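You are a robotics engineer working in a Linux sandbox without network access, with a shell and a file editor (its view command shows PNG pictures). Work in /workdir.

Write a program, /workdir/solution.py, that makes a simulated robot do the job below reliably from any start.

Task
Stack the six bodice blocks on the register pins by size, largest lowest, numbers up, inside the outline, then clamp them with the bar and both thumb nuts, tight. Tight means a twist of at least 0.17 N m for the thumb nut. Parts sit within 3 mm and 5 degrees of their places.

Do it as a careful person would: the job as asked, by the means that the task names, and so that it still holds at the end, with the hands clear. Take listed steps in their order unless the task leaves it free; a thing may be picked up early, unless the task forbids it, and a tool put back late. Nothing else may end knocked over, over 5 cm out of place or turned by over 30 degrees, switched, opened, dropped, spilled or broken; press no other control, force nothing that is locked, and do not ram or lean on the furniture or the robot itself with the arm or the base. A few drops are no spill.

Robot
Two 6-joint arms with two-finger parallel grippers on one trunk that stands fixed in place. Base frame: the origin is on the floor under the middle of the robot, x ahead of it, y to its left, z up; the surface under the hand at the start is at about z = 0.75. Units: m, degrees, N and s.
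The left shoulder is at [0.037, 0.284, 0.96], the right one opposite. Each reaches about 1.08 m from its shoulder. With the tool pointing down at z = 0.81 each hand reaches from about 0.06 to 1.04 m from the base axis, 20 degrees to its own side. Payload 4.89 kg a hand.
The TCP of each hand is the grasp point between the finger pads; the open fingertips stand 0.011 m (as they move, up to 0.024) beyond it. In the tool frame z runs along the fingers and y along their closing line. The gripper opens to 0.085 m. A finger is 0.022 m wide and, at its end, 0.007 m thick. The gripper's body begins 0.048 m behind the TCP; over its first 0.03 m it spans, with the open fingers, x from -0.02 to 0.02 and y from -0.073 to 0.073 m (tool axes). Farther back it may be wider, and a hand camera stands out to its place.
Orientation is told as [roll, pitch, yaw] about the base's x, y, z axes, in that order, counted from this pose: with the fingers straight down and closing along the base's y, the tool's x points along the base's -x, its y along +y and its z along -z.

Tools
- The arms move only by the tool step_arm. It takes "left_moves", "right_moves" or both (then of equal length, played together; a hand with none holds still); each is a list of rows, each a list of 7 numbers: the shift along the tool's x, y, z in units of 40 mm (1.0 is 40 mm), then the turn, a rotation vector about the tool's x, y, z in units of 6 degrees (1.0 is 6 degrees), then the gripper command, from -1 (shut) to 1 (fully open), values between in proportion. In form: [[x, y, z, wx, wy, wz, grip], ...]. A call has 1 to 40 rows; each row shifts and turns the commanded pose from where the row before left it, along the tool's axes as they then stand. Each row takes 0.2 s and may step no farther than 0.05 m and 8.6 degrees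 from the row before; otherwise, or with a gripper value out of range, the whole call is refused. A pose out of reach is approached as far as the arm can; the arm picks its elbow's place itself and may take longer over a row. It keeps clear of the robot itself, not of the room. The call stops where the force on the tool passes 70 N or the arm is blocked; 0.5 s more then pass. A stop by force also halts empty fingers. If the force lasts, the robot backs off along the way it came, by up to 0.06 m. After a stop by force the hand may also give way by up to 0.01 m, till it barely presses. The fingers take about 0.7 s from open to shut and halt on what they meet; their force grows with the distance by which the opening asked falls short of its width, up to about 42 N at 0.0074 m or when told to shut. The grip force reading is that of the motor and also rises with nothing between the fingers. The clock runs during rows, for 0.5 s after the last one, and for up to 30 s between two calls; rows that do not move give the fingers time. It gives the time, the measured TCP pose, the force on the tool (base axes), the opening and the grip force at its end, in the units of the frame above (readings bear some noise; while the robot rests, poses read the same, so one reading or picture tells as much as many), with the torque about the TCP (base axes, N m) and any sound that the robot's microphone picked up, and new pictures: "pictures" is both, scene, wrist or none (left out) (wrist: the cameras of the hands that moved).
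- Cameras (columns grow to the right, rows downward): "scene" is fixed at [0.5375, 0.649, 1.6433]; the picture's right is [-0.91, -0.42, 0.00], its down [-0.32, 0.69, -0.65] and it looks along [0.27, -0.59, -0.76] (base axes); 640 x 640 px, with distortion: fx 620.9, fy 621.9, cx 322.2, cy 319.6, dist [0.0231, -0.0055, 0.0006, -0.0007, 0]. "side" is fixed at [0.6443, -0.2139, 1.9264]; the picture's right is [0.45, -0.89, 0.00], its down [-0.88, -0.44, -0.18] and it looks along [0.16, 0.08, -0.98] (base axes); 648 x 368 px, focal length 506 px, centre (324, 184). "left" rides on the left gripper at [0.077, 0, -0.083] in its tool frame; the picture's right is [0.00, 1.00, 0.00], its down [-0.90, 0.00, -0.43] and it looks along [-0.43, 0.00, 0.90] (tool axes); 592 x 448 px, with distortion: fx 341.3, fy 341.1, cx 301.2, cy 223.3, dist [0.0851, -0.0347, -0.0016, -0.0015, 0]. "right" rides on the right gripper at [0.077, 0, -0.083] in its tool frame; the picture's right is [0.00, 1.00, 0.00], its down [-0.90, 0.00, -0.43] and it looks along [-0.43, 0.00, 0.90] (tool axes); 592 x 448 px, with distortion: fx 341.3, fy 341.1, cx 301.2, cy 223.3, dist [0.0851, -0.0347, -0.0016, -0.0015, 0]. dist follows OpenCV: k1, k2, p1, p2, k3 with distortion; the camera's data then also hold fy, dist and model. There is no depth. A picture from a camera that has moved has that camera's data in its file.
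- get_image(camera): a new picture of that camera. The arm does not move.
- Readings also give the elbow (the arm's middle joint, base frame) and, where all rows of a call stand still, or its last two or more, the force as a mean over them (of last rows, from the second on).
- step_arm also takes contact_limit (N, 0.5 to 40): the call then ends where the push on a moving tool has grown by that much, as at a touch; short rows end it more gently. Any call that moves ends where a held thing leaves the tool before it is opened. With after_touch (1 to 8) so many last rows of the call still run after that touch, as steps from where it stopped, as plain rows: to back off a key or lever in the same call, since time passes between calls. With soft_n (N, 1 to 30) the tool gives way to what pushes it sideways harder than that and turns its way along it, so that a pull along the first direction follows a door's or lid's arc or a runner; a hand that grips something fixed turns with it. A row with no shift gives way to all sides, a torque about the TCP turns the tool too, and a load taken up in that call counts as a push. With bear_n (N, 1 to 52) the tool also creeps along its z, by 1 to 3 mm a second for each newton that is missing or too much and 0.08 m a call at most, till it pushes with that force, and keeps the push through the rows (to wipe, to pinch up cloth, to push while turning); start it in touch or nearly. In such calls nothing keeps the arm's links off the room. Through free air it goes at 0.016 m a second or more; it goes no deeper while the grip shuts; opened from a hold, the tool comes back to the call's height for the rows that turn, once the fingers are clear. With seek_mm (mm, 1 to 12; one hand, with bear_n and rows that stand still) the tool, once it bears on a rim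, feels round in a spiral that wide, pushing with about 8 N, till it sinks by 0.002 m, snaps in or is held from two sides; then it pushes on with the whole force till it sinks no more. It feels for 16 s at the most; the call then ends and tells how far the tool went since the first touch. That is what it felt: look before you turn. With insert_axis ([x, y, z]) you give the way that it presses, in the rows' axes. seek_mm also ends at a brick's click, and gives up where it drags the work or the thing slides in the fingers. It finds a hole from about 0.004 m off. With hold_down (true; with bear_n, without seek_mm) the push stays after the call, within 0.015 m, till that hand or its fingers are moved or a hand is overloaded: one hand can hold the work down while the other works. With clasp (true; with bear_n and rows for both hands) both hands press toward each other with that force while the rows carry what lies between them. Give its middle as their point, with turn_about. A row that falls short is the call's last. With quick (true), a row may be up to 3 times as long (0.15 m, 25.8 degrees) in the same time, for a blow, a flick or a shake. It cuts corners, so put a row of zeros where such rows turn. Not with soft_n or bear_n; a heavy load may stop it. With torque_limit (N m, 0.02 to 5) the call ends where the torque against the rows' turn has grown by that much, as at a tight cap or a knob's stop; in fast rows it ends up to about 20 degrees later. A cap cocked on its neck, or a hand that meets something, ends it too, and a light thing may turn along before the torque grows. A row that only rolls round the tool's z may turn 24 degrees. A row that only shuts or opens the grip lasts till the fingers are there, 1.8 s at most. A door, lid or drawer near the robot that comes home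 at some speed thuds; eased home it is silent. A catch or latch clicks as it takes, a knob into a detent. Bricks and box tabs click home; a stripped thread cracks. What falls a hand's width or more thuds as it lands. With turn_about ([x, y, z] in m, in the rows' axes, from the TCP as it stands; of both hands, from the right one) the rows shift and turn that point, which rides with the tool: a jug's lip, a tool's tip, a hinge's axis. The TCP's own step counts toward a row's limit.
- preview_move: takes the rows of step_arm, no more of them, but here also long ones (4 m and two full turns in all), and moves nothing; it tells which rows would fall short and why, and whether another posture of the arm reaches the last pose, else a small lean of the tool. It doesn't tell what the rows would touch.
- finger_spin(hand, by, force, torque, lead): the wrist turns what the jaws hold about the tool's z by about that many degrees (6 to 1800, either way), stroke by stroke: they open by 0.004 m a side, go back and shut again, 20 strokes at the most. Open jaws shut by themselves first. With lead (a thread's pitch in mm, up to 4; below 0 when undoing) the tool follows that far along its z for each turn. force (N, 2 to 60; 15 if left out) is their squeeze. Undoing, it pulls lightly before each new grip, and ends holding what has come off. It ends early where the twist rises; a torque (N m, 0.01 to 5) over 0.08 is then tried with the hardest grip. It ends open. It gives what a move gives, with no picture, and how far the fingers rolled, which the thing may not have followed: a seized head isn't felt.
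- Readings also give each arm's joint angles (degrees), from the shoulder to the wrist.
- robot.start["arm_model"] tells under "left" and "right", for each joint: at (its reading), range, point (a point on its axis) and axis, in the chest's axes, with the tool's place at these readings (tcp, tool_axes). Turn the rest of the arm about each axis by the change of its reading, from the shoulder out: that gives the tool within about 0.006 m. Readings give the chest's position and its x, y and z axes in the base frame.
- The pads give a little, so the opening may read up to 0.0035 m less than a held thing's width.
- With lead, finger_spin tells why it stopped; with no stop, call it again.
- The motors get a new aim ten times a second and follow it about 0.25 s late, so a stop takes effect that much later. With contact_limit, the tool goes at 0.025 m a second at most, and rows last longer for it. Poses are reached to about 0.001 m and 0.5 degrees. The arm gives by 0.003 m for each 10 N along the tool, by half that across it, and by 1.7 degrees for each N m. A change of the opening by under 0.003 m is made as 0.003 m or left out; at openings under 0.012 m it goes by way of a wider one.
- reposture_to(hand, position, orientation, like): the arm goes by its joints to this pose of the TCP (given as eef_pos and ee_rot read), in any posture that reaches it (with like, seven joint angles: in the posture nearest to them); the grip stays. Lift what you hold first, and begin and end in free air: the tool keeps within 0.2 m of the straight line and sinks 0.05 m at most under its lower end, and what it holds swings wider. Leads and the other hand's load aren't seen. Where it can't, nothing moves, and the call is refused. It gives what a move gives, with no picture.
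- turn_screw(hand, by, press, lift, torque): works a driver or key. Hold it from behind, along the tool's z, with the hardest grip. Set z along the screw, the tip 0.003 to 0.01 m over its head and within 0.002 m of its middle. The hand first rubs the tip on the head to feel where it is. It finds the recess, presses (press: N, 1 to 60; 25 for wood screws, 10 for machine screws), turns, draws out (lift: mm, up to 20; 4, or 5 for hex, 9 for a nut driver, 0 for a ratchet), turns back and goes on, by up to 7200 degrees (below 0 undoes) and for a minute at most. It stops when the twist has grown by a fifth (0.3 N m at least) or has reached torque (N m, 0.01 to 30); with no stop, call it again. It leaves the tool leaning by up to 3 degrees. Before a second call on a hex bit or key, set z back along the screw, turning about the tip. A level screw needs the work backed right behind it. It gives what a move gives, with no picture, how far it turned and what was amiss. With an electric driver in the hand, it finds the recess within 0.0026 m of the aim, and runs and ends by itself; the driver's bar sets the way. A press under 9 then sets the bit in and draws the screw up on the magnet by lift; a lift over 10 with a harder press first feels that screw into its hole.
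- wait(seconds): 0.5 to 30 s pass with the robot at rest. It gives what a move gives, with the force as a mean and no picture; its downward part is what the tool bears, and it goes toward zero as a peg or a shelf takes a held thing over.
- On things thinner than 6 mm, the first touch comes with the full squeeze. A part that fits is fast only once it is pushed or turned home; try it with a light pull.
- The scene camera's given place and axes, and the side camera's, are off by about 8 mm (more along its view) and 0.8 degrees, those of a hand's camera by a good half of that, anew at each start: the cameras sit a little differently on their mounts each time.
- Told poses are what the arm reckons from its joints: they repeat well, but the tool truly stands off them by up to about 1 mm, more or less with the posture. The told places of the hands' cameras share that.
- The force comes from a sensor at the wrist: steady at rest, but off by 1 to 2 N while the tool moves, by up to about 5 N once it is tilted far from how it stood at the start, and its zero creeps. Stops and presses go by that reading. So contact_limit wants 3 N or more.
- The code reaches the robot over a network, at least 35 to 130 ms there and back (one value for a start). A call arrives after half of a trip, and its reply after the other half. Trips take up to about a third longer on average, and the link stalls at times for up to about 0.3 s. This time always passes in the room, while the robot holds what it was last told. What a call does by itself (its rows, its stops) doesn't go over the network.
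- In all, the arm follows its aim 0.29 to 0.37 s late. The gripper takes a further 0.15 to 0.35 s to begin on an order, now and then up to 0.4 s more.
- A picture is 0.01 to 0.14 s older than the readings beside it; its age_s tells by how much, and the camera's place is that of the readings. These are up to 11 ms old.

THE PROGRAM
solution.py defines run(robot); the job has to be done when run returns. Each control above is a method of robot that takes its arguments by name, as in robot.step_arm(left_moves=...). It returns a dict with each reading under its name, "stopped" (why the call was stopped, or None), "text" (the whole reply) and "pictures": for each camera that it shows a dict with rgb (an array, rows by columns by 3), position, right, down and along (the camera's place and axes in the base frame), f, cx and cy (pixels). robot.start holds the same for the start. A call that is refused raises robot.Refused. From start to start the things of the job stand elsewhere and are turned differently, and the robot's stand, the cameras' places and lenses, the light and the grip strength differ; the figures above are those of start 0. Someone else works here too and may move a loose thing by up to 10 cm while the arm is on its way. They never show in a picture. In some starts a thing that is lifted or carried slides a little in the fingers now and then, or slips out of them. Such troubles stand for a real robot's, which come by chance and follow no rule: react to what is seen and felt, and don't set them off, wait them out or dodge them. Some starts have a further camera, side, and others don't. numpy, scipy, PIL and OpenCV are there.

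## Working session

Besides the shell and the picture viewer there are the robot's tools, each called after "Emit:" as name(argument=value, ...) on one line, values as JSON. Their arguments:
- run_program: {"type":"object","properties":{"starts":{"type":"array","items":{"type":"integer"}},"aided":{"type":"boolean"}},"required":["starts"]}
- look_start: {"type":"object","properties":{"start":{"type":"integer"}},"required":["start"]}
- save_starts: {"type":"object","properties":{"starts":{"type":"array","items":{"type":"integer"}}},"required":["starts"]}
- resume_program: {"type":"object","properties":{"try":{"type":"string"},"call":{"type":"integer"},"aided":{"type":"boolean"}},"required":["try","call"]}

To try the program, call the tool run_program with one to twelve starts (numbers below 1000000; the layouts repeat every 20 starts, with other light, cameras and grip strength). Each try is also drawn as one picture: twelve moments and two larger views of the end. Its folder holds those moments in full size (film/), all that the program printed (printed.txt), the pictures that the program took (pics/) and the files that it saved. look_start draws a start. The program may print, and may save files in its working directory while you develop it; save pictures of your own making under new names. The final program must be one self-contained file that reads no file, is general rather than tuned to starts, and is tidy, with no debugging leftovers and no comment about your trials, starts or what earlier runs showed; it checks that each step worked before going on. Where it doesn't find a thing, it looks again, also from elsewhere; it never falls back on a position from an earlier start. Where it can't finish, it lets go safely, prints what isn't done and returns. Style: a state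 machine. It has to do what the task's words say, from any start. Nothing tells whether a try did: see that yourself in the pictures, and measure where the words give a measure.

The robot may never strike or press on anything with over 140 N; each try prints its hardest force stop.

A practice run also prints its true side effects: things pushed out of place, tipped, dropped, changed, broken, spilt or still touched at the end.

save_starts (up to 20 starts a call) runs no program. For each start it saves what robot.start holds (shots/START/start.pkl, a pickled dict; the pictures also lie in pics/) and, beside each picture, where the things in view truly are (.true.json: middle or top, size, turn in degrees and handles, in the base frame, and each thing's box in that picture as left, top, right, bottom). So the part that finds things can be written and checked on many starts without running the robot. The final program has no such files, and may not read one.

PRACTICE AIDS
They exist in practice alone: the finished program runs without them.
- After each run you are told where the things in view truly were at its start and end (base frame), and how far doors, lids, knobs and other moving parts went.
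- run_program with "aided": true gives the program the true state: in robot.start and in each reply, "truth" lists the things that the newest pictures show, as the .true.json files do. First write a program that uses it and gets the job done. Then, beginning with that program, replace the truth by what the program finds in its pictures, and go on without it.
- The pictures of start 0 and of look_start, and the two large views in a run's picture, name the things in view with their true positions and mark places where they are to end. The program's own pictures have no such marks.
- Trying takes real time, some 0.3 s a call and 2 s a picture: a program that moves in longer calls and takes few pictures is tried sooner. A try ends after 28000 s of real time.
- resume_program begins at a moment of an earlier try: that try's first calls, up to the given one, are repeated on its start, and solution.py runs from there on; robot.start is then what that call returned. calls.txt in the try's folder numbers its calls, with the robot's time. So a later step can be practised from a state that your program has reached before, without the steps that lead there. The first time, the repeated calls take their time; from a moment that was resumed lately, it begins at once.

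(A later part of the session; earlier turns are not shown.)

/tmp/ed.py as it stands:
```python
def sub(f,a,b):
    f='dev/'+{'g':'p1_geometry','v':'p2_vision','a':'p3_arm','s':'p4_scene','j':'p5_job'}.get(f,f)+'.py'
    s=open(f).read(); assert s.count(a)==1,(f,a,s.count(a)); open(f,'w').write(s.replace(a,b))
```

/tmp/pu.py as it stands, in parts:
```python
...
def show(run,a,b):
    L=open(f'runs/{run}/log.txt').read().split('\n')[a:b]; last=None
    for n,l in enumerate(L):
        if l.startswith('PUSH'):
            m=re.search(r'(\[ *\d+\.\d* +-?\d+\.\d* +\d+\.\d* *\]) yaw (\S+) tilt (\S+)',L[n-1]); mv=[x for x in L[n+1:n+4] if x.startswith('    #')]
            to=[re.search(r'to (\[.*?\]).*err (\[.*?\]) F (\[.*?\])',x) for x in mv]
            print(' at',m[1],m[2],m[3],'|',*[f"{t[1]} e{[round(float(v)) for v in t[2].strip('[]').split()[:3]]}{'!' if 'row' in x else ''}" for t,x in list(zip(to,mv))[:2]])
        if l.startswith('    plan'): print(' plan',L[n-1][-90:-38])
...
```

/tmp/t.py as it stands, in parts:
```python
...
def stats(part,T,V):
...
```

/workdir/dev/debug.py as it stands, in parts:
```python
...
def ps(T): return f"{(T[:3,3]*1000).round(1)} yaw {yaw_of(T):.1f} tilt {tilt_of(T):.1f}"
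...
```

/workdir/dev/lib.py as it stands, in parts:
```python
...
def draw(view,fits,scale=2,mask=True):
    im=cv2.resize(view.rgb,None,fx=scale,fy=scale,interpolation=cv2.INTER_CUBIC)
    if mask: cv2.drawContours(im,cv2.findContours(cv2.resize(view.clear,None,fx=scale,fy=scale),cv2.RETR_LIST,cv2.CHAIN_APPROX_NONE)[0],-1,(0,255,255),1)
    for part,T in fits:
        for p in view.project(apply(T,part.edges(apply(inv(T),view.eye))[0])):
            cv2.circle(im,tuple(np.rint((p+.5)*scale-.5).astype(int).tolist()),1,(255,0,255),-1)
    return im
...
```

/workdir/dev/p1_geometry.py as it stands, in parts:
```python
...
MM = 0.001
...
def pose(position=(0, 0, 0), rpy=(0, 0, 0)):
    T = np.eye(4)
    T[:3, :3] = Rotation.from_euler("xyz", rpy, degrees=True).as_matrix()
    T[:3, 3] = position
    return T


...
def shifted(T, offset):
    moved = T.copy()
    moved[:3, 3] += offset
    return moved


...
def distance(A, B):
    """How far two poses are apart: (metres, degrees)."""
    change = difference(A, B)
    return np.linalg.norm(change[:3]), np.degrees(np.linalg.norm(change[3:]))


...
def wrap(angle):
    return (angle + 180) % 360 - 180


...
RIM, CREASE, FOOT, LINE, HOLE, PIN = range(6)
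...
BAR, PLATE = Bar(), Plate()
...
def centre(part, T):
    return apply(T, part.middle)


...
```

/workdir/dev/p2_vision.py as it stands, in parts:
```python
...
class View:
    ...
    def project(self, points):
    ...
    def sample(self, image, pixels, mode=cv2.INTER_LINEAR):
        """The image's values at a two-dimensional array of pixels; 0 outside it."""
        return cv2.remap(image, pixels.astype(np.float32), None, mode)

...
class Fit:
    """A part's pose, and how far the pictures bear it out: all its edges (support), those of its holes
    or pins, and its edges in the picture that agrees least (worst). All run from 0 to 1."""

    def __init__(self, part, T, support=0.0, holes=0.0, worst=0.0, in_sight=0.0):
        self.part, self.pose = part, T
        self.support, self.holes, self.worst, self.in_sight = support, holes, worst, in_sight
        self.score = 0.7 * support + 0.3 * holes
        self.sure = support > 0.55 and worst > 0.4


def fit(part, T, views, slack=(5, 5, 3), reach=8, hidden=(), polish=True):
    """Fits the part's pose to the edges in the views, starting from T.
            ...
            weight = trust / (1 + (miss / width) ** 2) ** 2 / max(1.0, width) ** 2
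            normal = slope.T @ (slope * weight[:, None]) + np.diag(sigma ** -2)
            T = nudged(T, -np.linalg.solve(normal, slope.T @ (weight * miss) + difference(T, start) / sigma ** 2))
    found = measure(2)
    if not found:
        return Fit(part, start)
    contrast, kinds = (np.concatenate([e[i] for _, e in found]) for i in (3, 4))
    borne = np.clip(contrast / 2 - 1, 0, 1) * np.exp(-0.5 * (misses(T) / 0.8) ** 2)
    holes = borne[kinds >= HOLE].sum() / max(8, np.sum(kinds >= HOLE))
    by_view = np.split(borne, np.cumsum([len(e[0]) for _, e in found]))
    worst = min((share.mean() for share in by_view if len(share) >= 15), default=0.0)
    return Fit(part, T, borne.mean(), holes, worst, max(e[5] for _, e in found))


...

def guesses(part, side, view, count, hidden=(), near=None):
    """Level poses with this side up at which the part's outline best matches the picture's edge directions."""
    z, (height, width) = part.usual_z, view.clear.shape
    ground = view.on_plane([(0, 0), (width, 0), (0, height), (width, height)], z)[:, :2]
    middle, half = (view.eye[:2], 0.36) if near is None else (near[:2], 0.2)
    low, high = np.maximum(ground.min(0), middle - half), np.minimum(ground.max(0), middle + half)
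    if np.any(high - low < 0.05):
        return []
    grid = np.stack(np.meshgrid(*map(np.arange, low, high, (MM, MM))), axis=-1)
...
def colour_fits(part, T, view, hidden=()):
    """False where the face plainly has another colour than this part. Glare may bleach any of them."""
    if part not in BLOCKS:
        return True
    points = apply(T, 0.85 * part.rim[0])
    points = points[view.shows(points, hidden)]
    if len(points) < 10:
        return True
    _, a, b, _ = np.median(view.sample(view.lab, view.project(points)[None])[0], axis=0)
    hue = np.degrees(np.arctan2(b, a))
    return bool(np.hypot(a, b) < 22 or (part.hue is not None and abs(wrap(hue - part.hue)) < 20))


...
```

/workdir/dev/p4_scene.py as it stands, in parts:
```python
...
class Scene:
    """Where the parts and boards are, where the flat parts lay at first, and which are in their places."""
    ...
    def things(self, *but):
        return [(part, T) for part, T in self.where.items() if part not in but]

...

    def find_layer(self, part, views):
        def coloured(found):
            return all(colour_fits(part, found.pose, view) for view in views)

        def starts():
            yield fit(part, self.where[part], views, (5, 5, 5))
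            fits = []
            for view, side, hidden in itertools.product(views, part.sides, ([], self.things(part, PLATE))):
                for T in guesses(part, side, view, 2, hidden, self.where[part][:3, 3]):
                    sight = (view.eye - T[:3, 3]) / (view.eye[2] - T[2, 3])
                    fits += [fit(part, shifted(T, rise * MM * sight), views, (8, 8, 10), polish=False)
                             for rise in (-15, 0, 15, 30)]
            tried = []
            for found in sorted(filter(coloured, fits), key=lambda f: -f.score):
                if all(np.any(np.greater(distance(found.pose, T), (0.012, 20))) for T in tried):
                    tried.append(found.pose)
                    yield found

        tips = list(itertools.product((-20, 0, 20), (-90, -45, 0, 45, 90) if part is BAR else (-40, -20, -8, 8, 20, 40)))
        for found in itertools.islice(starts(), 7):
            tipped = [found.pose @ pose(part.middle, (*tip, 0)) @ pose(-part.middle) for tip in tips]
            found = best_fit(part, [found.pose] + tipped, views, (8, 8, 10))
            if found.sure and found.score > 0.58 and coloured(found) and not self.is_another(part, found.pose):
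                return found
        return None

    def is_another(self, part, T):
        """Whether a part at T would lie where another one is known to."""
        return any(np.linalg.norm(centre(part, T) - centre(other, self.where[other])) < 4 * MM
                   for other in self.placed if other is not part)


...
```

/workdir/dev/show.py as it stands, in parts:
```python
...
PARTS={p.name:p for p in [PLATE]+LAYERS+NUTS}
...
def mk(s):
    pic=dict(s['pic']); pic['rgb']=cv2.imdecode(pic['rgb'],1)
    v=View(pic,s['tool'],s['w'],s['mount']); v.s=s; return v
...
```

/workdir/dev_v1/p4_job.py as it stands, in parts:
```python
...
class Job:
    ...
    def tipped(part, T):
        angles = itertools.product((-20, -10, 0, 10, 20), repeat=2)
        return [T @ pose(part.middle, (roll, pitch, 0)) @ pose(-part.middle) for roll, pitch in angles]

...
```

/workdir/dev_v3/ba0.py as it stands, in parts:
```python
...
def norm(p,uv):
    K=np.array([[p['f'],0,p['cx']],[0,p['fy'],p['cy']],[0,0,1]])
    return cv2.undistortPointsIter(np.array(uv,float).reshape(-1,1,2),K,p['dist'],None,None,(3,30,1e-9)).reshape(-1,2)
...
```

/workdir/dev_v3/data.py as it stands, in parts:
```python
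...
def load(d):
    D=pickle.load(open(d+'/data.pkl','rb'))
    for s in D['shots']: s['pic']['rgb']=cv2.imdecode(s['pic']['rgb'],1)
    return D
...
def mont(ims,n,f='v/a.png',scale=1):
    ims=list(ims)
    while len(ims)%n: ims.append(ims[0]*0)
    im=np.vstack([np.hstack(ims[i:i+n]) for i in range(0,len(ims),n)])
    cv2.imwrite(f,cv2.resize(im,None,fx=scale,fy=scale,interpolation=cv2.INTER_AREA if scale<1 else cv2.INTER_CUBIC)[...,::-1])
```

```bash
cd /workdir && cat dev/show.py; echo ------; cat dev/cases.py; echo ------; cat dev/debug.py; echo -----; cat dev/stress.py; echo ----; cat /tmp/ed.py; ls /tmp/*.py /tmp/*.pkl; ls runs | tail -30
```

```text
# usage: show.py run_dir "[idx]" [scale] [overlay]
import sys
exec(open('dev/lib.py').read())
PARTS={p.name:p for p in [PLATE]+LAYERS+NUTS}
def loadrun(d):
    S=pickle.load(open(d+'/shots.pkl','rb'))
    return S
def mk(s):
    pic=dict(s['pic']); pic['rgb']=cv2.imdecode(pic['rgb'],1)
    v=View(pic,s['tool'],s['w'],s['mount']); v.s=s; return v
if __name__=='__main__' and len(sys.argv)>2:
    S=loadrun(sys.argv[1]); ims=[]
    for i in eval(sys.argv[2]):
        v=mk(S[i]); s=S[i]; fits=[]
        if len(sys.argv)>4:
            nx=S[min(i+int(sys.argv[4]),len(S)-1)]
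            if s['held'] is not None: fits.append((PARTS[s['part']],v.tool@(nx['held'] if nx['held'] is not None else s['held'])))
            elif s['part'] in nx['where']: fits.append((PARTS[s['part']],nx['where'][s['part']]))
        im=draw(v,fits,2,False); cv2.putText(im,f"{i} {s['tag']} {s['part']}",(10,40),0,1.3,(255,0,255),3); ims.append(im)
    sc=float(sys.argv[3]) if len(sys.argv)>3 else 0.8
    mont(ims,min(len(ims),max(1,int(1800/(592*sc)))),scale=sc/2)
class FArm(Arm):
    def __init__(self,side):
        self.side=side; self.sign=1 if side=='left' else -1
        st=pickle.load(open('shots/0/start.pkl','rb')); self.root=np.add(st["chest position"], st["arm_model"][side]["point"][0])
def scene_at(S,i):
    sc=Scene(); sc.where={PARTS[n]:T for n,T in S[i]['where'].items()}; sc.placed=[PARTS[n] for n in S[i]['placed']]
    first=next(s for s in S if s['tag']=='find')
    sc.homes={PARTS[n]:pose([*T[:2,3],PARTS[n].usual_z],(0,0,yaw_of(T))) for n,T in first['where'].items() if PARTS[n] in LAYERS}
    sc.boards=S[i].get('boards')
    if not sc.boards:
        sc.boards=[]; mounts={}; V=[]
        for s in S:
            if s['tag']!='survey': mounts.setdefault(s['side'],s['mount'])
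        for k in list(range(6))+list(range(13,19)):
            v=mk(S[k]); v.set_mount(mounts.get(S[k]['side'],S[k]['mount'])); V.append(v)
        sc.note_boards(V)
    return sc
def replan(run,idx,T=None):
    S=loadrun(run); sc=scene_at(S,idx[0]); part=PARTS[S[idx[0]]['part']]; V=[mk(S[i]) for i in idx]
    t=time.time(); ok=sc.recognise(part,V); f=fit(part,sc.where[part],V,(1,1,1),3); print(run[5:],idx[0],part.name,ok,ps(sc.where[part]),'score %.2f %.1fs'%(f.score,time.time()-t))
    if T is not None: sc.where[part]=T
    T=sc.where[part]; t=time.time()
    P=Planner(sc,part,[FArm('left'),FArm('right')],[]); p=P.plan(T) if ok else None
    if p: print('     plan %.1fs'%(time.time()-t), p.arm.side,'cost %.0f'%p.grip.cost,'grip',tool_rpy(p.grip.tool).round(),(p.grip.tool[:3,3]*1000).round(1),'tool',tool_rpy(T@p.grip.tool).round(),*([ps(p.rest),tool_rpy(p.rest@p.grip.tool).round()] if p.rest is not None else []))
    elif ok:
        w=P.way_out(T,[]); print('     drag %.1fs'%(time.time()-t), w and (w[0].side,(w[1][:3,3]*1000).round(),tool_rpy(w[1]).round(),(w[3]*1000).round()))
    return sc,P,p,V
def finds(run,only_after_drop=True):
    """first picture indices of the close views of each FIND"""
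    import re; out=[]; armed=not only_after_drop; state=''
    for l in open(run+'/log.txt'):
        if 'DROP' in l or ('left the tool' in l and '!!' in l): armed=True
        m=re.match(r'([A-Z_]+) ',l)
        if m: state=m[1]; new=True
        if state=='CHECK' and only_after_drop: armed=False
        m=re.match(r'    (best_fit|fit|fit_nut) [a-z0-9 ]*(\[[0-9, ]*\])',l)
        if m and state=='FIND' and new and armed: out.append(eval(m[2])); new=False
    return out
------
# builds dev/cases.pkl: close views of fallen layers with what was known then
import sys; sys.argv=sys.argv[:1]; exec(open('dev/show.py').read())
out=[]
for run in sorted(glob.glob('runs/02[2-8]_*')+glob.glob('runs/03[1-9]_*')):
    try: S=loadrun(run); F=finds(run)
    except Exception as e: print(run,e); continue
    n={}; last={}
    for idx in F:
        s=S[idx[0]]; p=s['part']
        if PARTS[p] not in LAYERS or len(idx)!=3: continue
        n[p]=n.get(p,0)+1
        if n[p]<=3 or n[p] in (6,9): out.append(dict(run=run[5:],i=idx[0],shots=[S[i] for i in idx]))
pickle.dump(out,open('dev/cases.pkl','wb')); print(len(out))
------


# ---- development hooks (not part of the final program) ----
import pickle, time, traceback
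np.set_printoptions(suppress=True, linewidth=200)
_log = open("log.txt", "w")
def L(*a): print(*a, file=_log, flush=True)
def ps(T): return f"{(T[:3,3]*1000).round(1)} yaw {yaw_of(T):.1f} tilt {tilt_of(T):.1f}"
def tool_rpy(T): return Rotation.from_matrix((T @ TOOL_DOWN)[:3, :3]).as_euler('xyz', degrees=True)
import warnings; warnings.filterwarnings('ignore', 'Gimbal')
def d6(A, B): return (difference(A, B) * np.r_[[1000]*3, [57.3]*3]).round(1)
SHOTS = []; CALLS = [0]; JOB = [None]; STATE = ['']; DEPTH = [0]
_note = Arm.note
def note(self, reply):
    _note(self, reply); CALLS[0] += reply is not self.robot.start
Arm.note = note
_move = Arm.move
def move(self, goal, step=0.04, rest=0, **o):
    r = _move(self, goal, step, rest, **o)
    if r or step < 0.006 or distance(self.tool, goal)[0] > 0.004:
        R = self.reply; s = self.side
        L(f"    #{CALLS[0]} {s[0]} t{R['clock']:.0f} to {(goal[:3,3]*1000).round(1)} el {self.joints(goal)[1]:.0f} err {d6(self.tool, goal)} F {R[s+'_contact_force']} w {self.opening} g {R[s+'_grip_force']} {o.get('contact_limit','')} {(r or '')[11:75]}")
    return r
Arm.move = move
_seek = Arm.seek
def seek(self, force):
    a = self.tool; r = _seek(self, force); L(f"    #{CALLS[0]} SEEK {r} t{self.reply['clock']:.0f} went {d6(self.tool, a)} {(self.reply['stopped'] or 'None')[28:110]}"); return r
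Arm.seek = seek
_look = Arm.view
def look(self):
    v = _look(self); v.n = len(SHOTS)
    pic = dict(self.reply["pictures"][self.side]); pic['rgb'] = cv2.imencode('.jpg', v.rgb, [cv2.IMWRITE_JPEG_QUALITY, 97, cv2.IMWRITE_JPEG_SAMPLING_FACTOR, cv2.IMWRITE_JPEG_SAMPLING_FACTOR_444])[1]
    j = JOB[0]
    SHOTS.append(dict(pic=pic, tool=v.tool, w=v.opening, mount=self.mount, side=self.side, tag=STATE[0], where={p.name: T for p, T in j.scene.where.items()}, held=j.held, part=j.part and j.part.name, placed=[p.name for p in j.scene.placed], truth=self.reply.get('truth'), boards=list(j.scene.boards)))
    return v
Arm.view = look
def _wrapfit(name):
    f = globals()[name]
    def g(*a, **k):
        DEPTH[0] += 1
        try: r = f(*a, **k)
        finally: DEPTH[0] -= 1
        if not DEPTH[0]:
            views = [x for x in a if isinstance(x, list) and x and isinstance(x[0], View)]
            ns = [v.n for v in views[0]] if views else ''
            if isinstance(r, Fit):
                T0 = a[1][0] if name == 'best_fit' else a[1] if name == 'fit' else r.pose
                if r.part is not BOARD and (STATE[0] != 'find' or name != 'fit'): L(f"    {name} {r.part.name} {ns} sup {r.support:.2f} h {r.holes:.2f} w {r.worst:.2f} vis {r.in_sight:.2f} {ps(r.pose)} d {d6(r.pose, T0)}")
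            elif isinstance(r, dict): L(f"    search {ns}", *[f"\n       {p.name} {ps(T)}" for p, T in r.items()])
            else: L(f"    {name} {ns} none")
        return r
    globals()[name] = g
for _n in ('fit', 'best_fit', 'fit_nut', 'search'): _wrapfit(_n)
_cal = calibrate
def calibrate(views, mount):
    m = _cal(views, mount); L("    calibrated", m is not None and d6(m, mount)); return m
def _wrapstate(name):
    f = getattr(Job, name)
    def g(self):
        STATE[0] = name; t = time.process_time()
        L(f"{name.upper()} {self.part and self.part.name} #{CALLS[0]} t{self.arm.reply['clock']:.0f}")
        try: r = f(self)
        except Exception as e: L("  !!", repr(e)); raise
        if name == 'find' and r is State.PICK:
            p = self.plan; tool = self.scene.where[self.part] @ p.grip.tool
            L(f"    plan {p.arm.side} rpy {tool_rpy(tool).round()} grip {tool_rpy(p.grip.tool).round()} {(p.grip.tool[:3,3]*1000).round(1)} joints {np.round(p.arm.joints(tool))} rest {p.rest is not None and ps(p.rest)} cpu {time.process_time()-t:.1f}")
        if time.process_time() - t > 8: L(f"    cpu {time.process_time()-t:.1f}")
        return r
    setattr(Job, name, g)
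for _n in ('survey', 'find', 'push', 'pick', 'align', 'insert', 'hand_over', 'set_down', 'check', 'press', 'tighten', 'recover', 'finish'): _wrapstate(_n)
def run(robot):
    spin = robot.finger_spin
    def finger_spin(**k):
        r = spin(**k); h = k['hand']; L("    spin", k['by'], k['torque'], 't', r['clock'], r[h+'_eef_pos'], r[h+'_ee_rot'], r.get('fingers rolled'), r.get('strokes'), r['stopped'], r.get('sound', '')); return r
    robot.finger_spin = finger_spin
    JOB[0] = Job(robot)
    try: JOB[0].run()
    except Exception: L(traceback.format_exc()); print(traceback.format_exc()[-600:])
    finally: pickle.dump(SHOTS, open('shots.pkl', 'wb'))
-----

# ---- practice only: drops each part once on purpose, and leaves out the tightening ----
_rng = [None]; _plan = {}; _legs = Counter()
_go = Arm.go
def go(self, goal, step=0.04, rest=0, **o):
    j = JOB[0]
    if _rng[0] is None: _rng[0] = np.random.default_rng(int(abs(self.robot.start['pictures']['left']['f']) * 1000) + SEED)
    r = _rng[0]
    if j.held is not None and STATE[0] == 'align' and self is j.arm and gap(self.aim, goal) > 0.03:
        leg = _plan.setdefault(j.part, r.choice([1, 2], p=[0.7, 0.3])); _legs[j.part] += 1
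        if _legs[j.part] == leg:
            rows = self.rows(goal, step); k = int(r.integers(0, len(rows))); width = j.plan.grip.width
            grip = 2 * min(FULL_OPENING, width + r.uniform(2, 12) * MM) / FULL_OPENING - 1
            spin = np.r_[0, 0, 0, np.radians(r.uniform(-4, 4, 3))]
            rows = [(c, -1) for c in rows[:k]] + [(c + spin * (i > 0), grip) for i, c in enumerate((rows + [np.zeros(6)] * 3)[k:k + 3])]
            rows = [[*(c[:3] / 0.04).tolist(), *(np.degrees(c[3:]) / 6 * min(1, 8.4 / max(1e-9, np.degrees(np.linalg.norm(c[3:]))))).tolist(), float(g)] for c, g in rows]
            self.note(self.robot.step_arm(**{f"{self.side}_moves": rows})); self.sync()
            self.send([np.zeros(6)] * 4)
            L(f"  DROP {j.part.name} #{CALLS[0]} leg {leg} row {k} at {(self.tool[:3,3]*1000).round()} w {self.opening}")
            raise Setback("dropped on purpose")
    return _go(self, goal, step, rest, **o)
Arm.go = go
def tighten(self):
    self.proofs[self.part] = 2; return State.CHOOSE
Job.tighten = tighten
----
def sub(f,a,b):
    f='dev/'+{'g':'p1_geometry','v':'p2_vision','a':'p3_arm','s':'p4_scene','j':'p5_job'}.get(f,f)+'.py'
    s=open(f).read(); assert s.count(a)==1,(f,a,s.count(a)); open(f,'w').write(s.replace(a,b))
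/tmp/ed.py
/tmp/pu.py
/tmp/stats.pkl
/tmp/t.py
/tmp/truth.py
/tmp/truth0.pkl
/tmp/truth1.pkl
022_start130
023_start130
024_start130
025_start124
025_start130
025_start141
025_start143
025_start146
025_start151
025_start152
025_start153
025_start154
025_start155
025_start157
025_start159
026_start146
027_start200
027_start202
027_start205
027_start214
028_start207
028_start209
028_start215
028_start218
029_start209
030_start218
031_start201
031_start203
031_start206
031_start217
```

```bash
cd /workdir && ./build.sh final; cat /tmp/truth.py; echo -----; cat /tmp/t.py; echo ----; cat dev/lib.py; echo ---; cat /tmp/pu.py; cat dev/multi.py; cat dev/brief.py; cat dev/resume.py
```

```text
1721 solution.py
import sys; H=int(sys.argv[1]); sys.argv=sys.argv[:1]; exec(open('dev/show.py').read())
cv2.setNumThreads(1)
C=pickle.load(open('dev/cases.pkl','rb')); rng=np.random.default_rng(0); res={}
for n,c in enumerate(C):
    if n%2!=H: continue
    s=c['shots'][0]; V=[mk(x) for x in c['shots']]; part=PARTS[s['part']]; W=s['where'][part.name]
    fits=[fit(part,W,V,(5,5,5))]
    for v in V:
        for side in part.sides:
            for T in guesses(part,side,v,4,(),W[:3,3]):
                sight=(v.eye-T[:3,3])/(v.eye[2]-T[2,3])
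                fits+=[fit(part,shifted(T,r*MM*sight)@pose(part.middle,(0,t,0))@pose(-part.middle),V,(8,8,10),polish=False) for r in (-10,10) for t in (-25,0,25)]
    fits=sorted([f for f in fits if all(colour_fits(part,f.pose,v) for v in V)],key=lambda f:-f.score); top=[]
    for f in fits:
        if len(top)<4 and all(np.linalg.norm(centre(part,f.pose)-centre(part,g.pose))>0.02 or distance(f.pose,g.pose)[1]>70 for g in top): top.append(f)
    out=[]
    for best in top:
        best=fit(part,best.pose,V,(8,8,10))
        for k in range(24):
            z=[1,0.5][k%2]; T=nudged(best.pose,np.r_[rng.normal(0,4*MM*z,3),0,0,0])@pose(part.middle,(rng.normal(0,6*z),rng.normal(0,20*z),0))@pose(-part.middle)
            f=fit(part,T,V,(8,8,10))
            if f.score>best.score: best=f
        out.append(best.pose)
    res[n]=out
pickle.dump(res,open(f'/tmp/truth{H}.pkl','wb'))
-----
import sys; sys.argv=sys.argv[:1]; exec(open('dev/show.py').read())
C=pickle.load(open('dev/cases.pkl','rb')); R={**pickle.load(open('/tmp/truth0.pkl','rb')),**pickle.load(open('/tmp/truth1.pkl','rb'))}
def stats(part,T,V):
    B=[];K=[];cols=[];W=[]
    for v in V:
        e=find_edges(v,v.uncovered(),part,T,2)
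        if not e: continue
        miss=np.sum((v.project(apply(T,e[0]))-e[2])*e[1],1); b=np.clip(e[3]/2-1,0,1)*np.exp(-.5*(miss/.8)**2); B.append(b);K.append(e[4])
        pts=apply(T,part.middle*[1,1,0]+0.8*(part.rim[0]-part.middle*[1,1,0])-(part.thickness*UP if T[2,2]<0 else 0)); pts=pts[v.shows(pts)]
        if len(pts)>=10:
            L,a,bb,_=np.median(v.sample(v.lab,v.project(pts)[None])[0],axis=0); cols.append((L,np.hypot(a,bb),np.degrees(np.arctan2(bb,a))%360))
        if len(b)>=15: W.append(b.mean())
    B=np.concatenate(B);K=np.concatenate(K); m=lambda k:B[k].mean() if k.any() else 0
    return dict(sup=B.mean(),h=m(K==HOLE),rim=m(K==RIM),top=m(K<=CREASE),foot=m(K==FOOT),w=min(W,default=0),cols=np.array(cols))
out=[]
for n,c in enumerate(C):
    V=[mk(x) for x in c['shots']]; part=PARTS[c['shots'][0]['part']]
    st=sorted([dict(stats(part,T,V),T=T) for T in R[n]],key=lambda s:-(.7*s['sup']+.3*s['h']))
    out.append(st)
pickle.dump(out,open('/tmp/stats.pkl','wb'))
sc=lambda s:.7*s['sup']+.3*s['h']
f=lambda s:"%.2f(top %.2f h %.2f w %.2f t%.0f)"%(sc(s),s['top'],s['h'],s['w'],tilt_of(s['T']))
for n,(c,st) in enumerate(zip(C,out)):
    if sc(st[0])<0.66 or (len(st)>1 and sc(st[1])>0.52): print(n,c['run'],c['i'],c['shots'][0]['part'],*[f(s) for s in st[:2]],'d%.0f'%(1000*np.linalg.norm(st[0]['T'][:3,3]-c['shots'][0]['where'][c['shots'][0]['part']][:3,3])))
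print('colours')
for p in LAYERS:
    cols=[st[0]['cols'] for c,st in zip(C,out) if c['shots'][0]['part']==p.name and sc(st[0])>0.62]
    A=np.vstack(cols); best=np.array([x[np.argmax(x[:,1])] for x in cols])
    print(p.name,len(cols),'L',np.percentile(A[:,0],[0,5,50,100]).round(),'C',np.percentile(A[:,1],[0,5,50,95,100]).round(),'best view C',best[:,1].min().round(),'hue',np.percentile(best[:,2],[0,50,100]).round())
----
import glob,time
for f in sorted(glob.glob('dev/p[0-9]_*.py')): exec(open(f).read())
exec(open('dev/data.py').read())
def mkviews(shots,side,tags=None,mount=None):
    S=[s for s in shots if s['side']==side]
    if mount is None:
        ms=[told_mount(s['pic'],tool_pose(s['pos'],s['rot'])) for s in S]; mount=nudged(ms[0],np.mean([difference(m,ms[0]) for m in ms],0))
    V=[]
    for s in S:
        if tags and s['tag'] not in tags: continue
        v=View(s['pic'],tool_pose(s['pos'],s['rot']),s['w'],mount); v.s=s; V.append(v)
    return V,mount
def draw(view,fits,scale=2,mask=True):
    im=cv2.resize(view.rgb,None,fx=scale,fy=scale,interpolation=cv2.INTER_CUBIC)
    if mask: cv2.drawContours(im,cv2.findContours(cv2.resize(view.clear,None,fx=scale,fy=scale),cv2.RETR_LIST,cv2.CHAIN_APPROX_NONE)[0],-1,(0,255,255),1)
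    for part,T in fits:
        for p in view.project(apply(T,part.edges(apply(inv(T),view.eye))[0])):
            cv2.circle(im,tuple(np.rint((p+.5)*scale-.5).astype(int).tolist()),1,(255,0,255),-1)
    return im
def ps(T): return f"{(T[:3,3]*1000).round(1)} yaw {yaw_of(T):.1f} tilt {tilt_of(T):.1f}"
def tool_rpy(T): return Rotation.from_matrix((T @ TOOL_DOWN)[:3, :3]).as_euler('xyz', degrees=True)
import warnings; warnings.filterwarnings('ignore', 'Gimbal')
def d6(A, B): return (difference(A, B) * np.r_[[1000]*3, [57.3]*3]).round(1)
---
import sys,re
def show(run,a,b):
    L=open(f'runs/{run}/log.txt').read().split('\n')[a:b]; last=None
    for n,l in enumerate(L):
        if l.startswith('PUSH'):
            m=re.search(r'(\[ *\d+\.\d* +-?\d+\.\d* +\d+\.\d* *\]) yaw (\S+) tilt (\S+)',L[n-1]); mv=[x for x in L[n+1:n+4] if x.startswith('    #')]
            to=[re.search(r'to (\[.*?\]).*err (\[.*?\]) F (\[.*?\])',x) for x in mv]
            print(' at',m[1],m[2],m[3],'|',*[f"{t[1]} e{[round(float(v)) for v in t[2].strip('[]').split()[:3]]}{'!' if 'row' in x else ''}" for t,x in list(zip(to,mv))[:2]])
        if l.startswith('    plan'): print(' plan',L[n-1][-90:-38])
for a in sys.argv[1:]:
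    r,x,y=a.split(':'); print(a); show(r,int(x),int(y))
# usage: multi.py "run:idx[:x,y,z]" ... [half] : crops round the current part or a given place
import sys; B=sys.argv[1:]; sys.argv=sys.argv[:1]; exec(open('dev/crop.py').read())
half=int(B.pop()) if B[-1].isdigit() else 100; ims=[]; cache={}
for b in B:
    run,idx,*p=b.split(':'); d=glob.glob(f'runs/{run}')[0] if '*' in run or '_' in run else None
    S=cache.setdefault(d,None) or loadrun(d); cache[d]=S
    for i in eval('['+idx+']'):
        s=S[i]; v=mk(s); part=PARTS[s['part']]
        if p: P=np.array(eval(p[0]))*MM
        else:
            nx=S[min(i+4,len(S)-1)]; P=centre(part,v.tool@s['held'] if s['held'] is not None else s['where'][s['part']])
        im=cv2.resize(crop(v,P,half,2),(420,420),interpolation=cv2.INTER_CUBIC); cv2.putText(im,f"{d[-3:]} {i} {s['tag']}",(5,25),0,0.8,(255,0,255),2); ims.append(im)
mont(ims,4,scale=1)
# usage: brief.py prefix : one line for each drop and what followed
import sys,glob,re
for d in sorted(glob.glob(f'runs/{sys.argv[1]}*')):
    Ls=open(d+'/log.txt').read().split('\n'); out=[]; cur=None; part=None; last=''
    print('==',d[5:],open(d+'/printed.txt').read().strip().split('\n')[-1][:60])
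    for n,l in enumerate(Ls,1):
        m=re.match(r'([A-Z_]+) (.*) #(\d+) t(\d+)',l)
        if m:
            if m[2]!=part and cur is not None: print('  ',' '.join(cur)); cur=None
            part=m[2]
            if cur is not None and m[1]!='RECOVER': cur.append(m[1][:2] if m[1] not in('PRESS','PUSH') else m[1])
        if l.startswith('  DROP') or 'left the tool' in l and '!!' in l:
            if cur is None: cur=[f'{n}:{part}']
            cur.append('<drop>' if 'DROP' in l else '<SLIP>')
        elif '!!' in l and 'on purpose' not in l:
            if cur is None: cur=[f'{n}:{part}']
            cur.append('!'+l[14:60].replace('the ','')+'!')
        m=re.match(r'    (best_fit|fit|fit_nut) .* sup (\S+) .*? (\[[^\]]*\]) yaw \S+ tilt (\S+)',l)
        if m: last=f"({float(m[4]):.0f}deg z{float(m[3].strip('[]').split()[2]):.0f})"
        if cur is not None and l.startswith('    plan'): cur.append(last+('rest' if 'rest [' in l else ''))
        if cur is not None and l.startswith('    search') : cur.append('sweep')
        if 'Traceback' in l: print('   TRACEBACK',n)
    if cur: print('  ',' '.join(cur))
# usage: resume.py RUN shot_index [stop_after_part_name] : solution.py that goes on from that picture's knowledge
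import sys,os; A=sys.argv[:]; sys.argv=sys.argv[:1]; exec(open('dev/show.py').read())
S=loadrun(A[1]); i=int(A[2]); sc=scene_at(S,i)
os.system('./build.sh')
mounts={s['side']:s['mount'].tolist() for s in S[:i+1]}
first=next(s for s in S if s['tag']=='find'); 
for s in S[i:]: mounts.setdefault(s['side'],s['mount'].tolist())
last={}
for s in S:
    if s['tag']!='survey': last.setdefault(s['side'],s['mount'].tolist())
for side in ('left','right'):
    if side not in last:
        V=[mk(s) for s in S if s['tag']=='survey' and s['side']==side][:13]
        last[side]=calibrate(V,V[0].s['mount']).tolist()
code=f'''
_PARTS = {{p.name: p for p in [PLATE] + LAYERS + NUTS}}
_MOUNTS = {last!r}
def _init(self, robot, side):
    self.robot, self.side = robot, side
    self.sign = 1 if side == "left" else -1
    self.root = np.array({{'left': {FArm('left').root.tolist()}, 'right': {FArm('right').root.tolist()}}}[side])
    self.note(robot.start); self.aim, self.jaw = self.tool, self.opening; self.mount = np.array(_MOUNTS[side])
Arm.__init__ = _init
def _survey(self):
    sc = self.scene
    sc.where = {{_PARTS[n]: np.array(T) for n, T in { {p.name:T.tolist() for p,T in sc.where.items()} !r}.items()}}
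    sc.homes = {{_PARTS[n]: np.array(T) for n, T in { {p.name:T.tolist() for p,T in sc.homes.items()} !r}.items()}}
    sc.boards = [np.array(T) for T in {[T.tolist() for T in sc.boards]!r}]
    sc.placed = [_PARTS[n] for n in {[p.name for p in sc.placed]!r}]
    for nut in NUTS: self.proofs[nut] = int(nut in sc.placed)
    self.arms.sort(key=lambda a: gap(a.tool, pose(a.root + [0.42, 0.08 * a.sign, 0.1])), reverse=True)
    return State.CHOOSE
Job.survey = _survey
_choose = Job.choose
def choose(self):
    if _PARTS.get({(A[3] if len(A)>3 else '')!r}) in self.scene.placed: return State.END
    return _choose(self)
Job.choose = choose
'''
open('solution.py','a').write(code)
```

```bash
cd /workdir && cp -r dev dev_v4 2>/dev/null; rm -f dev_v4/cases.pkl; cat > /tmp/e1.py <<'EOF'
exec(open('/tmp/ed.py').read())
sub('v','''    """A part's pose, and how far the pictures bear it out: all its edges (support), those of its holes
    or pins, and its edges in the picture that agrees least (worst). All run from 0 to 1."""

    def __init__(self, part, T, support=0.0, holes=0.0, worst=0.0, in_sight=0.0):
        self.part, self.pose = part, T
        self.support, self.holes, self.worst, self.in_sight = support, holes, worst, in_sight
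        self.score = 0.7 * support + 0.3 * holes
''','''    """A part's pose, and how far the pictures bear it out: all its edges (support), those round its upper face,
    those of its holes or pins, and its edges in the picture that agrees least (worst). All run from 0 to 1."""

    def __init__(self, part, T, support=0.0, face=0.0, holes=0.0, worst=0.0, in_sight=0.0):
        self.part, self.pose = part, T
        self.support, self.holes, self.worst, self.in_sight = support, holes, worst, in_sight
        self.score = 0.7 * support + 0.3 * holes
        self.likeness = 0.6 * face + 0.25 * holes + 0.15 * worst
''')
sub('v','''    holes = borne[kinds >= HOLE].sum() / max(8, np.sum(kinds >= HOLE))
''','''    face, holes = (borne[some].sum() / max(8, some.sum()) for some in (kinds <= CREASE, kinds >= HOLE))
''')
sub('v','Fit(part, T, borne.mean(), holes, worst,','Fit(part, T, borne.mean(), face, holes, worst,')
sub('v','''def guesses(part, side''','''def tipped(part, T, roll, pitch):
    return T @ pose(part.middle, (roll, pitch, 0)) @ pose(-part.middle)


def climb(found, views):
    """Improves the fit of a part that may lean any way, by trying it tipped and shifted every way."""
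    part = found.part
    tips = list(itertools.product((-12, 0, 12), (-90, -45, -20, 20, 45, 90) if part is BAR else (-35, -18, -7, 7, 18, 35)))
    for _ in range(3):
        starts = [tipped(part, found.pose, *tip) for tip in tips]
        starts += [shifted(found.pose, shift) for shift in 5 * MM * np.vstack([np.eye(3), -np.eye(3), np.zeros(3)])]
        best = max((fit(part, T, views, (8, 8, 10)) for T in starts), key=lambda f: f.likeness)
        if best.likeness < found.likeness + 0.015:
            return max(found, best, key=lambda f: f.likeness)
        found = best
    return found


def guesses(part, side''')
sub('v','''    """False where the face plainly has another colour than this part. Glare may bleach any of them."""''','''    """False where the face plainly has another colour than this part. Glare may bleach any of them to white."""''')
sub('v','''    _, a, b, _ = np.median(view.sample(view.lab, view.project(points)[None])[0], axis=0)
    hue = np.degrees(np.arctan2(b, a))
    return bool(np.hypot(a, b) < 22 or (part.hue is not None and abs(wrap(hue - part.hue)) < 20))
''','''    light, a, b, _ = np.median(view.sample(view.lab, view.project(points)[None])[0], axis=0)
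    chroma, hue = np.hypot(a, b), np.degrees(np.arctan2(b, a))
    if chroma < 22:
        return bool(chroma > 10 or light > 48)
    return part.hue is not None and abs(wrap(hue - part.hue)) < 20
''')
s=open('dev/p4_scene.py').read()
a=s.index('    def find_layer(self'); b=s.index('    def is_another(self')
new='''    def find_layer(self, part, views):
        def ranked(fits):
            fits = [f for f in fits if not self.is_another(part, f.pose)]
            fits = [f for f in fits if all(colour_fits(part, f.pose, view) for view in views)]
            return sorted(fits, key=lambda f: -f.likeness)

        def apart(a, b):
            return np.linalg.norm(centre(part, a.pose) - centre(part, b.pose)) > 0.015 or distance(a.pose, b.pose)[1] > 60

        fits = ranked([fit(part, self.where[part], views, (5, 5, 5))])
        if fits and fits[0].likeness > 0.75:
            return fits[0]
        for view, side, hidden in itertools.product(views, part.sides, ([], self.things(part, PLATE))):
            for T in guesses(part, side, view, 2 if hidden else 3, hidden, self.where[part][:3, 3]):
                sight = (view.eye - T[:3, 3]) / (view.eye[2] - T[2, 3])
                fits += [fit(part, tipped(part, shifted(T, rise * MM * sight), 0, tip), views, (8, 8, 10), polish=False)
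                         for rise, tip in ((-12, 0), (0, 0), (12, 0), (28, 0), (-4, -25), (-4, 25), (14, -25), (14, 25))]
        leads = []
        for found in ranked(fits):
            if len(leads) < 4 and all(apart(found, lead) for lead in leads):
                leads.append(found)
        fits = []
        for lead in leads:
            fits = ranked(fits + [climb(lead, views)])
            if fits and fits[0].likeness > 0.8:
                break
        return fits[0] if fits else None

'''
open('dev/p4_scene.py','w').write(s[:a]+new+s[b:])
EOF
python3 /tmp/e1.py; cat > dev/t_find.py <<'EOF'
import sys; H=int(sys.argv[1]); sel=eval(sys.argv[2]) if len(sys.argv)>2 else None; sys.argv=sys.argv[:1]; exec(open('dev/show.py').read())
cv2.setNumThreads(1)
C=pickle.load(open('dev/cases.pkl','rb')); ST=pickle.load(open('/tmp/stats.pkl','rb')); res={}
for n,c in enumerate(C):
    if (sel is None and n%2!=H) or (sel is not None and n not in sel): continue
    s=c['shots'][0]; V=[mk(x) for x in c['shots']]; part=PARTS[s['part']]
    sc=Scene(); sc.where={PARTS[k]:T for k,T in s['where'].items()}; sc.placed=[PARTS[k] for k in s['placed']]
    t=time.time(); f=sc.find_layer(part,V); t=time.time()-t
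    T0=ST[n][0]['T']; ref=fit(part,T0,V,(0.01,0.01,0.01),2)
    if f: d=np.linalg.norm(centre(part,f.pose)-centre(part,T0))*1000; a=np.degrees(np.arccos(min(1,abs(f.pose[:3,2]@T0[:3,2]))))
    res[n]=dict(T=f and f.pose,like=f.likeness if f else 0,ref=ref.likeness,d=d if f else 999,a=a if f else 0,t=t,sure=f and f.sure, score=f and f.score)
    if sel: print(n,res[n])
if sel is None: pickle.dump(res,open(f'/tmp/find{H}.pkl','wb'))
EOF
export OMP_NUM_THREADS=1 OPENBLAS_NUM_THREADS=1; (timeout 560 python3 dev/t_find.py 0 '[0,41,120]' )
```

```text
0 {'T': array([[-0.03375877,  0.99942571, -0.00293132,  0.78428085],
       [-0.99942707, -0.03375141,  0.00252495,  0.45115788],
       [ 0.00242457,  0.00301488,  0.99999252,  0.7728814 ],
       [ 0.        ,  0.        ,  0.        ,  1.        ]]), 'like': np.float64(0.8162071476168622), 'ref': np.float64(0.8152068640789031), 'd': np.float64(0.018428448012339203), 'a': np.float64(0.0110674202737778), 't': 0.024715900421142578, 'sure': np.True_, 'score': np.float64(0.7169902397673611)}
41 {'T': array([[ 0.09095146, -0.99584716,  0.00403367,  0.7804467 ],
       [ 0.99017674,  0.09000016, -0.10700465,  0.34599212],
       [ 0.10619725,  0.01372628,  0.99425034,  0.76065992],
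       [ 0.        ,  0.        ,  0.        ,  1.        ]]), 'like': np.float64(0.41962217026016263), 'ref': np.float64(0.2286968197239173), 'd': np.float64(165.81722954816408), 'a': np.float64(25.149143483039897), 't': 7.456428527832031, 'sure': np.False_, 'score': np.float64(0.2497278243497794)}
120 {'T': array([[ 0.15732491, -0.98754496, -0.00195564,  0.85383007],
       [ 0.98665946,  0.15709929,  0.04269559,  0.24573127],
       [-0.04185659, -0.00864663,  0.99908621,  0.77409441],
       [ 0.        ,  0.        ,  0.        ,  1.        ]]), 'like': np.float64(0.6789102901197873), 'ref': np.float64(0.5516363143761888), 'd': np.float64(36.80936192362493), 'a': np.float64(59.18442340342715), 't': 6.445245742797852, 'sure': np.True_, 'score': np.float64(0.5664670692250346)}
```

```bash
cd /workdir; export OMP_NUM_THREADS=1 OPENBLAS_NUM_THREADS=1; grep -n "likeness" dev/p*.py | head -20; (timeout 570 python3 dev/t_find.py 0 & timeout 570 python3 dev/t_find.py 1; wait); ls -la /tmp/find*.pkl
```

```text
dev/p2_vision.py:158:        self.likeness = 0.6 * face + 0.25 * holes + 0.15 * worst
dev/p2_vision.py:222:        best = max((fit(part, T, views, (8, 8, 10)) for T in starts), key=lambda f: f.likeness)
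dev/p2_vision.py:223:        if best.likeness < found.likeness + 0.015:
dev/p2_vision.py:224:            return max(found, best, key=lambda f: f.likeness)
dev/p4_scene.py:113:            return sorted(fits, key=lambda f: -f.likeness)
dev/p4_scene.py:119:        if fits and fits[0].likeness > 0.75:
dev/p4_scene.py:133:            if fits and fits[0].likeness > 0.8:
-rw-r--r-- 1 agent agent 23507 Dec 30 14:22 /tmp/find0.pkl
-rw-r--r-- 1 agent agent 23482 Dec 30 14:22 /tmp/find1.pkl
```

```bash
cd /workdir && cat > /tmp/r.py <<'EOF'
import pickle,numpy as np
R={**pickle.load(open('/tmp/find0.pkl','rb')),**pickle.load(open('/tmp/find1.pkl','rb'))}; C=pickle.load(open('dev/cases.pkl','rb'))
print(len(R),'time mean %.1f max %.1f'%(np.mean([r['t'] for r in R.values()]),max(r['t'] for r in R.values())))
for n in sorted(R):
    r=R[n]; c=C[n]
    if r['like']<0.7 or r['d']>2 or r['a']>4: print(n,c['run'],c['i'],c['shots'][0]['part'],'like %.2f ref %.2f d %.0f a %.0f t %.0f'%(r['like'],r['ref'],r['d'],r['a'],r['t']),r['sure'])
EOF
python3 /tmp/r.py
```

```text
160 time mean 6.4 max 11.8
26 027_start202 151 clamp bar like 0.80 ref 0.73 d 1 a 7 t 5 True
41 027_start205 140 block 8 like 0.42 ref 0.23 d 166 a 25 t 9 False
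71 028_start209 79 block 12 like 0.91 ref 0.40 d 32 a 46 t 6 True
90 028_start218 79 block 12 like 0.69 ref 0.69 d 0 a 0 t 11 True
99 028_start218 261 clamp bar like 0.60 ref 0.58 d 1 a 5 t 8 True
101 028_start218 321 clamp bar like 0.60 ref 0.57 d 68 a 15 t 9 True
120 031_start201 301 clamp bar like 0.68 ref 0.55 d 37 a 59 t 8 True
121 031_start201 316 clamp bar like 0.67 ref 0.59 d 26 a 57 t 8 True
122 031_start201 331 clamp bar like 0.65 ref 0.65 d 0 a 1 t 7 True
123 031_start201 376 clamp bar like 0.67 ref 0.67 d 0 a 2 t 8 True
124 031_start201 421 clamp bar like 0.65 ref 0.57 d 31 a 56 t 7 True
130 031_start206 31 block 18 like 0.68 ref 0.60 d 1 a 3 t 10 True
136 031_start206 69 block 16 like 0.70 ref 0.69 d 0 a 0 t 10 True
143 031_start206 165 block 8 like 0.70 ref 0.70 d 0 a 0 t 10 True
144 031_start206 180 block 8 like 0.66 ref 0.30 d 8 a 1 t 9 True
145 031_start206 195 block 8 like 0.69 ref 0.31 d 9 a 1 t 10 True
146 031_start206 240 block 8 like 0.69 ref 0.69 d 0 a 0 t 10 True
147 031_start206 285 block 8 like 0.67 ref 0.38 d 11 a 9 t 11 True
156 031_start217 101 block 12 like 0.41 ref 0.88 d 1 a 0 t 11 False
```

```bash
cd /workdir && cat > dev/v_find.py <<'EOF'
import sys; sel=eval(sys.argv[1]); sys.argv=sys.argv[:1]; exec(open('dev/show.py').read())
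C=pickle.load(open('dev/cases.pkl','rb')); R={**pickle.load(open('/tmp/find0.pkl','rb')),**pickle.load(open('/tmp/find1.pkl','rb'))}; ST=pickle.load(open('/tmp/stats.pkl','rb'))
ims=[]
for n in sel:
    c=C[n]; V=[mk(x) for x in c['shots']]; part=PARTS[c['shots'][0]['part']]; T=R[n]['T']
    print(n,ps(T),'|',ps(ST[n][0]['T']),[colour_fits(part,ST[n][0]['T'],v) for v in V],ST[n][0]['cols'].round().tolist())
    for v in V:
        im=draw(v,[(part,T)],2,False); p=(v.project(centre(part,T))*2).astype(int); im=cv2.copyMakeBorder(im,400,400,400,400,0); h=200
        im=im[p[1]+400-h:p[1]+400+h,p[0]+400-h:p[0]+400+h].copy(); cv2.putText(im,str(n),(5,25),0,0.8,(255,255,0),2); ims.append(im)
mont(ims,3 if len(sel)<3 else 6,scale=1 if len(sel)<3 else 0.75)
EOF
python3 dev/v_find.py '[41,71,99,101,156,120]'
```

```text
41 [780.4 346.  760.7] yaw 84.8 tilt 6.1 | [707.4 190.9 762. ] yaw 89.8 tilt 161.0 [False, False, False] [[12.0, 1.0, 243.0], [23.0, 1.0, 233.0], [15.0, 0.0, 196.0]]
71 [778.2 -11.  778.2] yaw -97.9 tilt 23.4 | [765.7  19.8 775.9] yaw -83.9 tilt 22.4 [True, True, True] [[97.0, 12.0, 91.0], [88.0, 7.0, 88.0], [82.0, 12.0, 83.0]]
99 [804.1  57.7 758.4] yaw -95.8 tilt 94.0 | [803.7  66.3 759.3] yaw 86.8 tilt 81.4 [True, True, True] [[36.0, 8.0, 70.0], [94.0, 2.0, 96.0], [83.0, 3.0, 112.0]]
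101 [780.2 115.6 787.4] yaw 82.4 tilt 86.8 | [803.4  57.8 759.2] yaw -89.3 tilt 98.8 [True, True, True] [[48.0, 7.0, 74.0], [87.0, 3.0, 101.0], [82.0, 3.0, 109.0]]
156 [659.  270.6 763.3] yaw -91.5 tilt 26.1 | [659.2 255.1 764.2] yaw 82.8 tilt 153.9 [np.False_, np.True_, np.True_] [[89.0, 30.0, 81.0], [85.0, 37.0, 73.0], [78.0, 49.0, 64.0]]
120 [853.8 245.7 774.1] yaw 80.9 tilt 2.4 | [833.9 213.1 756.3] yaw -97.7 tilt 118.4 [True, True, True] [[27.0, 13.0, 87.0], [77.0, 11.0, 72.0], [41.0, 2.0, 36.0]]Traceback (most recent call last):
  File "/workdir/dev/v_find.py", line 10, in <module>
    mont(ims,3 if len(sel)<3 else 6,scale=1 if len(sel)<3 else 0.75)
    ~~~~^^^^^^^^^^^^^^^^^^^^^^^^^^^^^^^^^^^^^^^^^^^^^^^^^^^^^^^^^^^^
  File "<string>", line 11, in mont
    return _nx.concatenate(arrs, 0, dtype=dtype, casting=casting)
           ~~~~~~~~~~~~~~~^^^^^^^^^^^^^^^^^^^^^^^^^^^^^^^^^^^^^^^
ValueError: all the input array dimensions except for the concatenation axis must match exactly, but along dimension 1, the array at index 0 has size 2327 and the array at index 1 has size 2400
```

View /workdir/v/a.png

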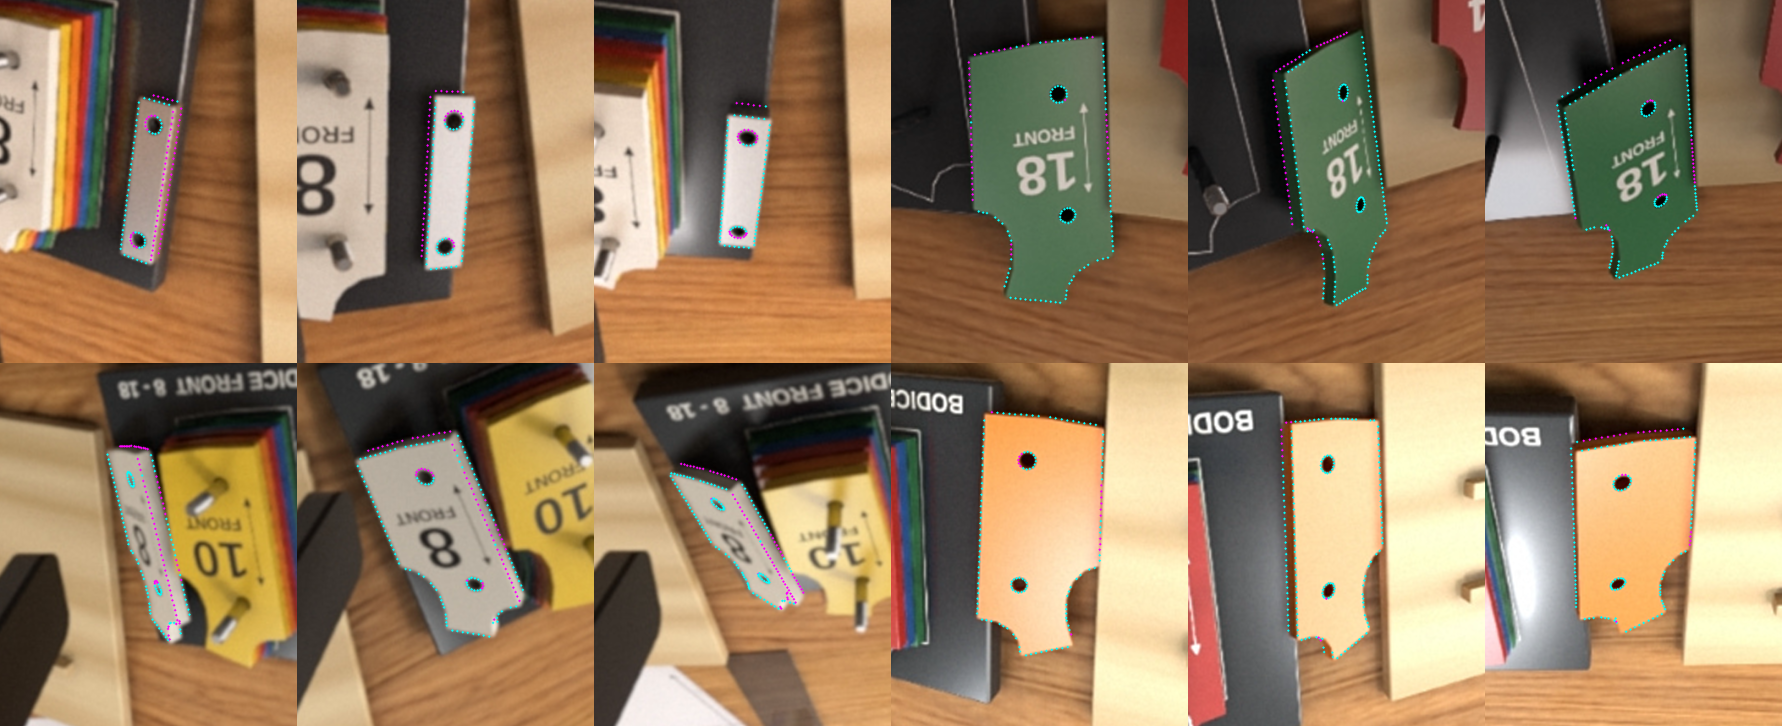

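```bash
cd /workdir && sed -i 's/p=(v.project(centre(part,T))\*2).astype(int);/p=np.clip((v.project(centre(part,T))*2).astype(int),0,[1183,895]);/' dev/v_find.py && python3 dev/v_find.py '[41,71,99,101,121,147]' >/dev/null
```

```text
(no output)
```

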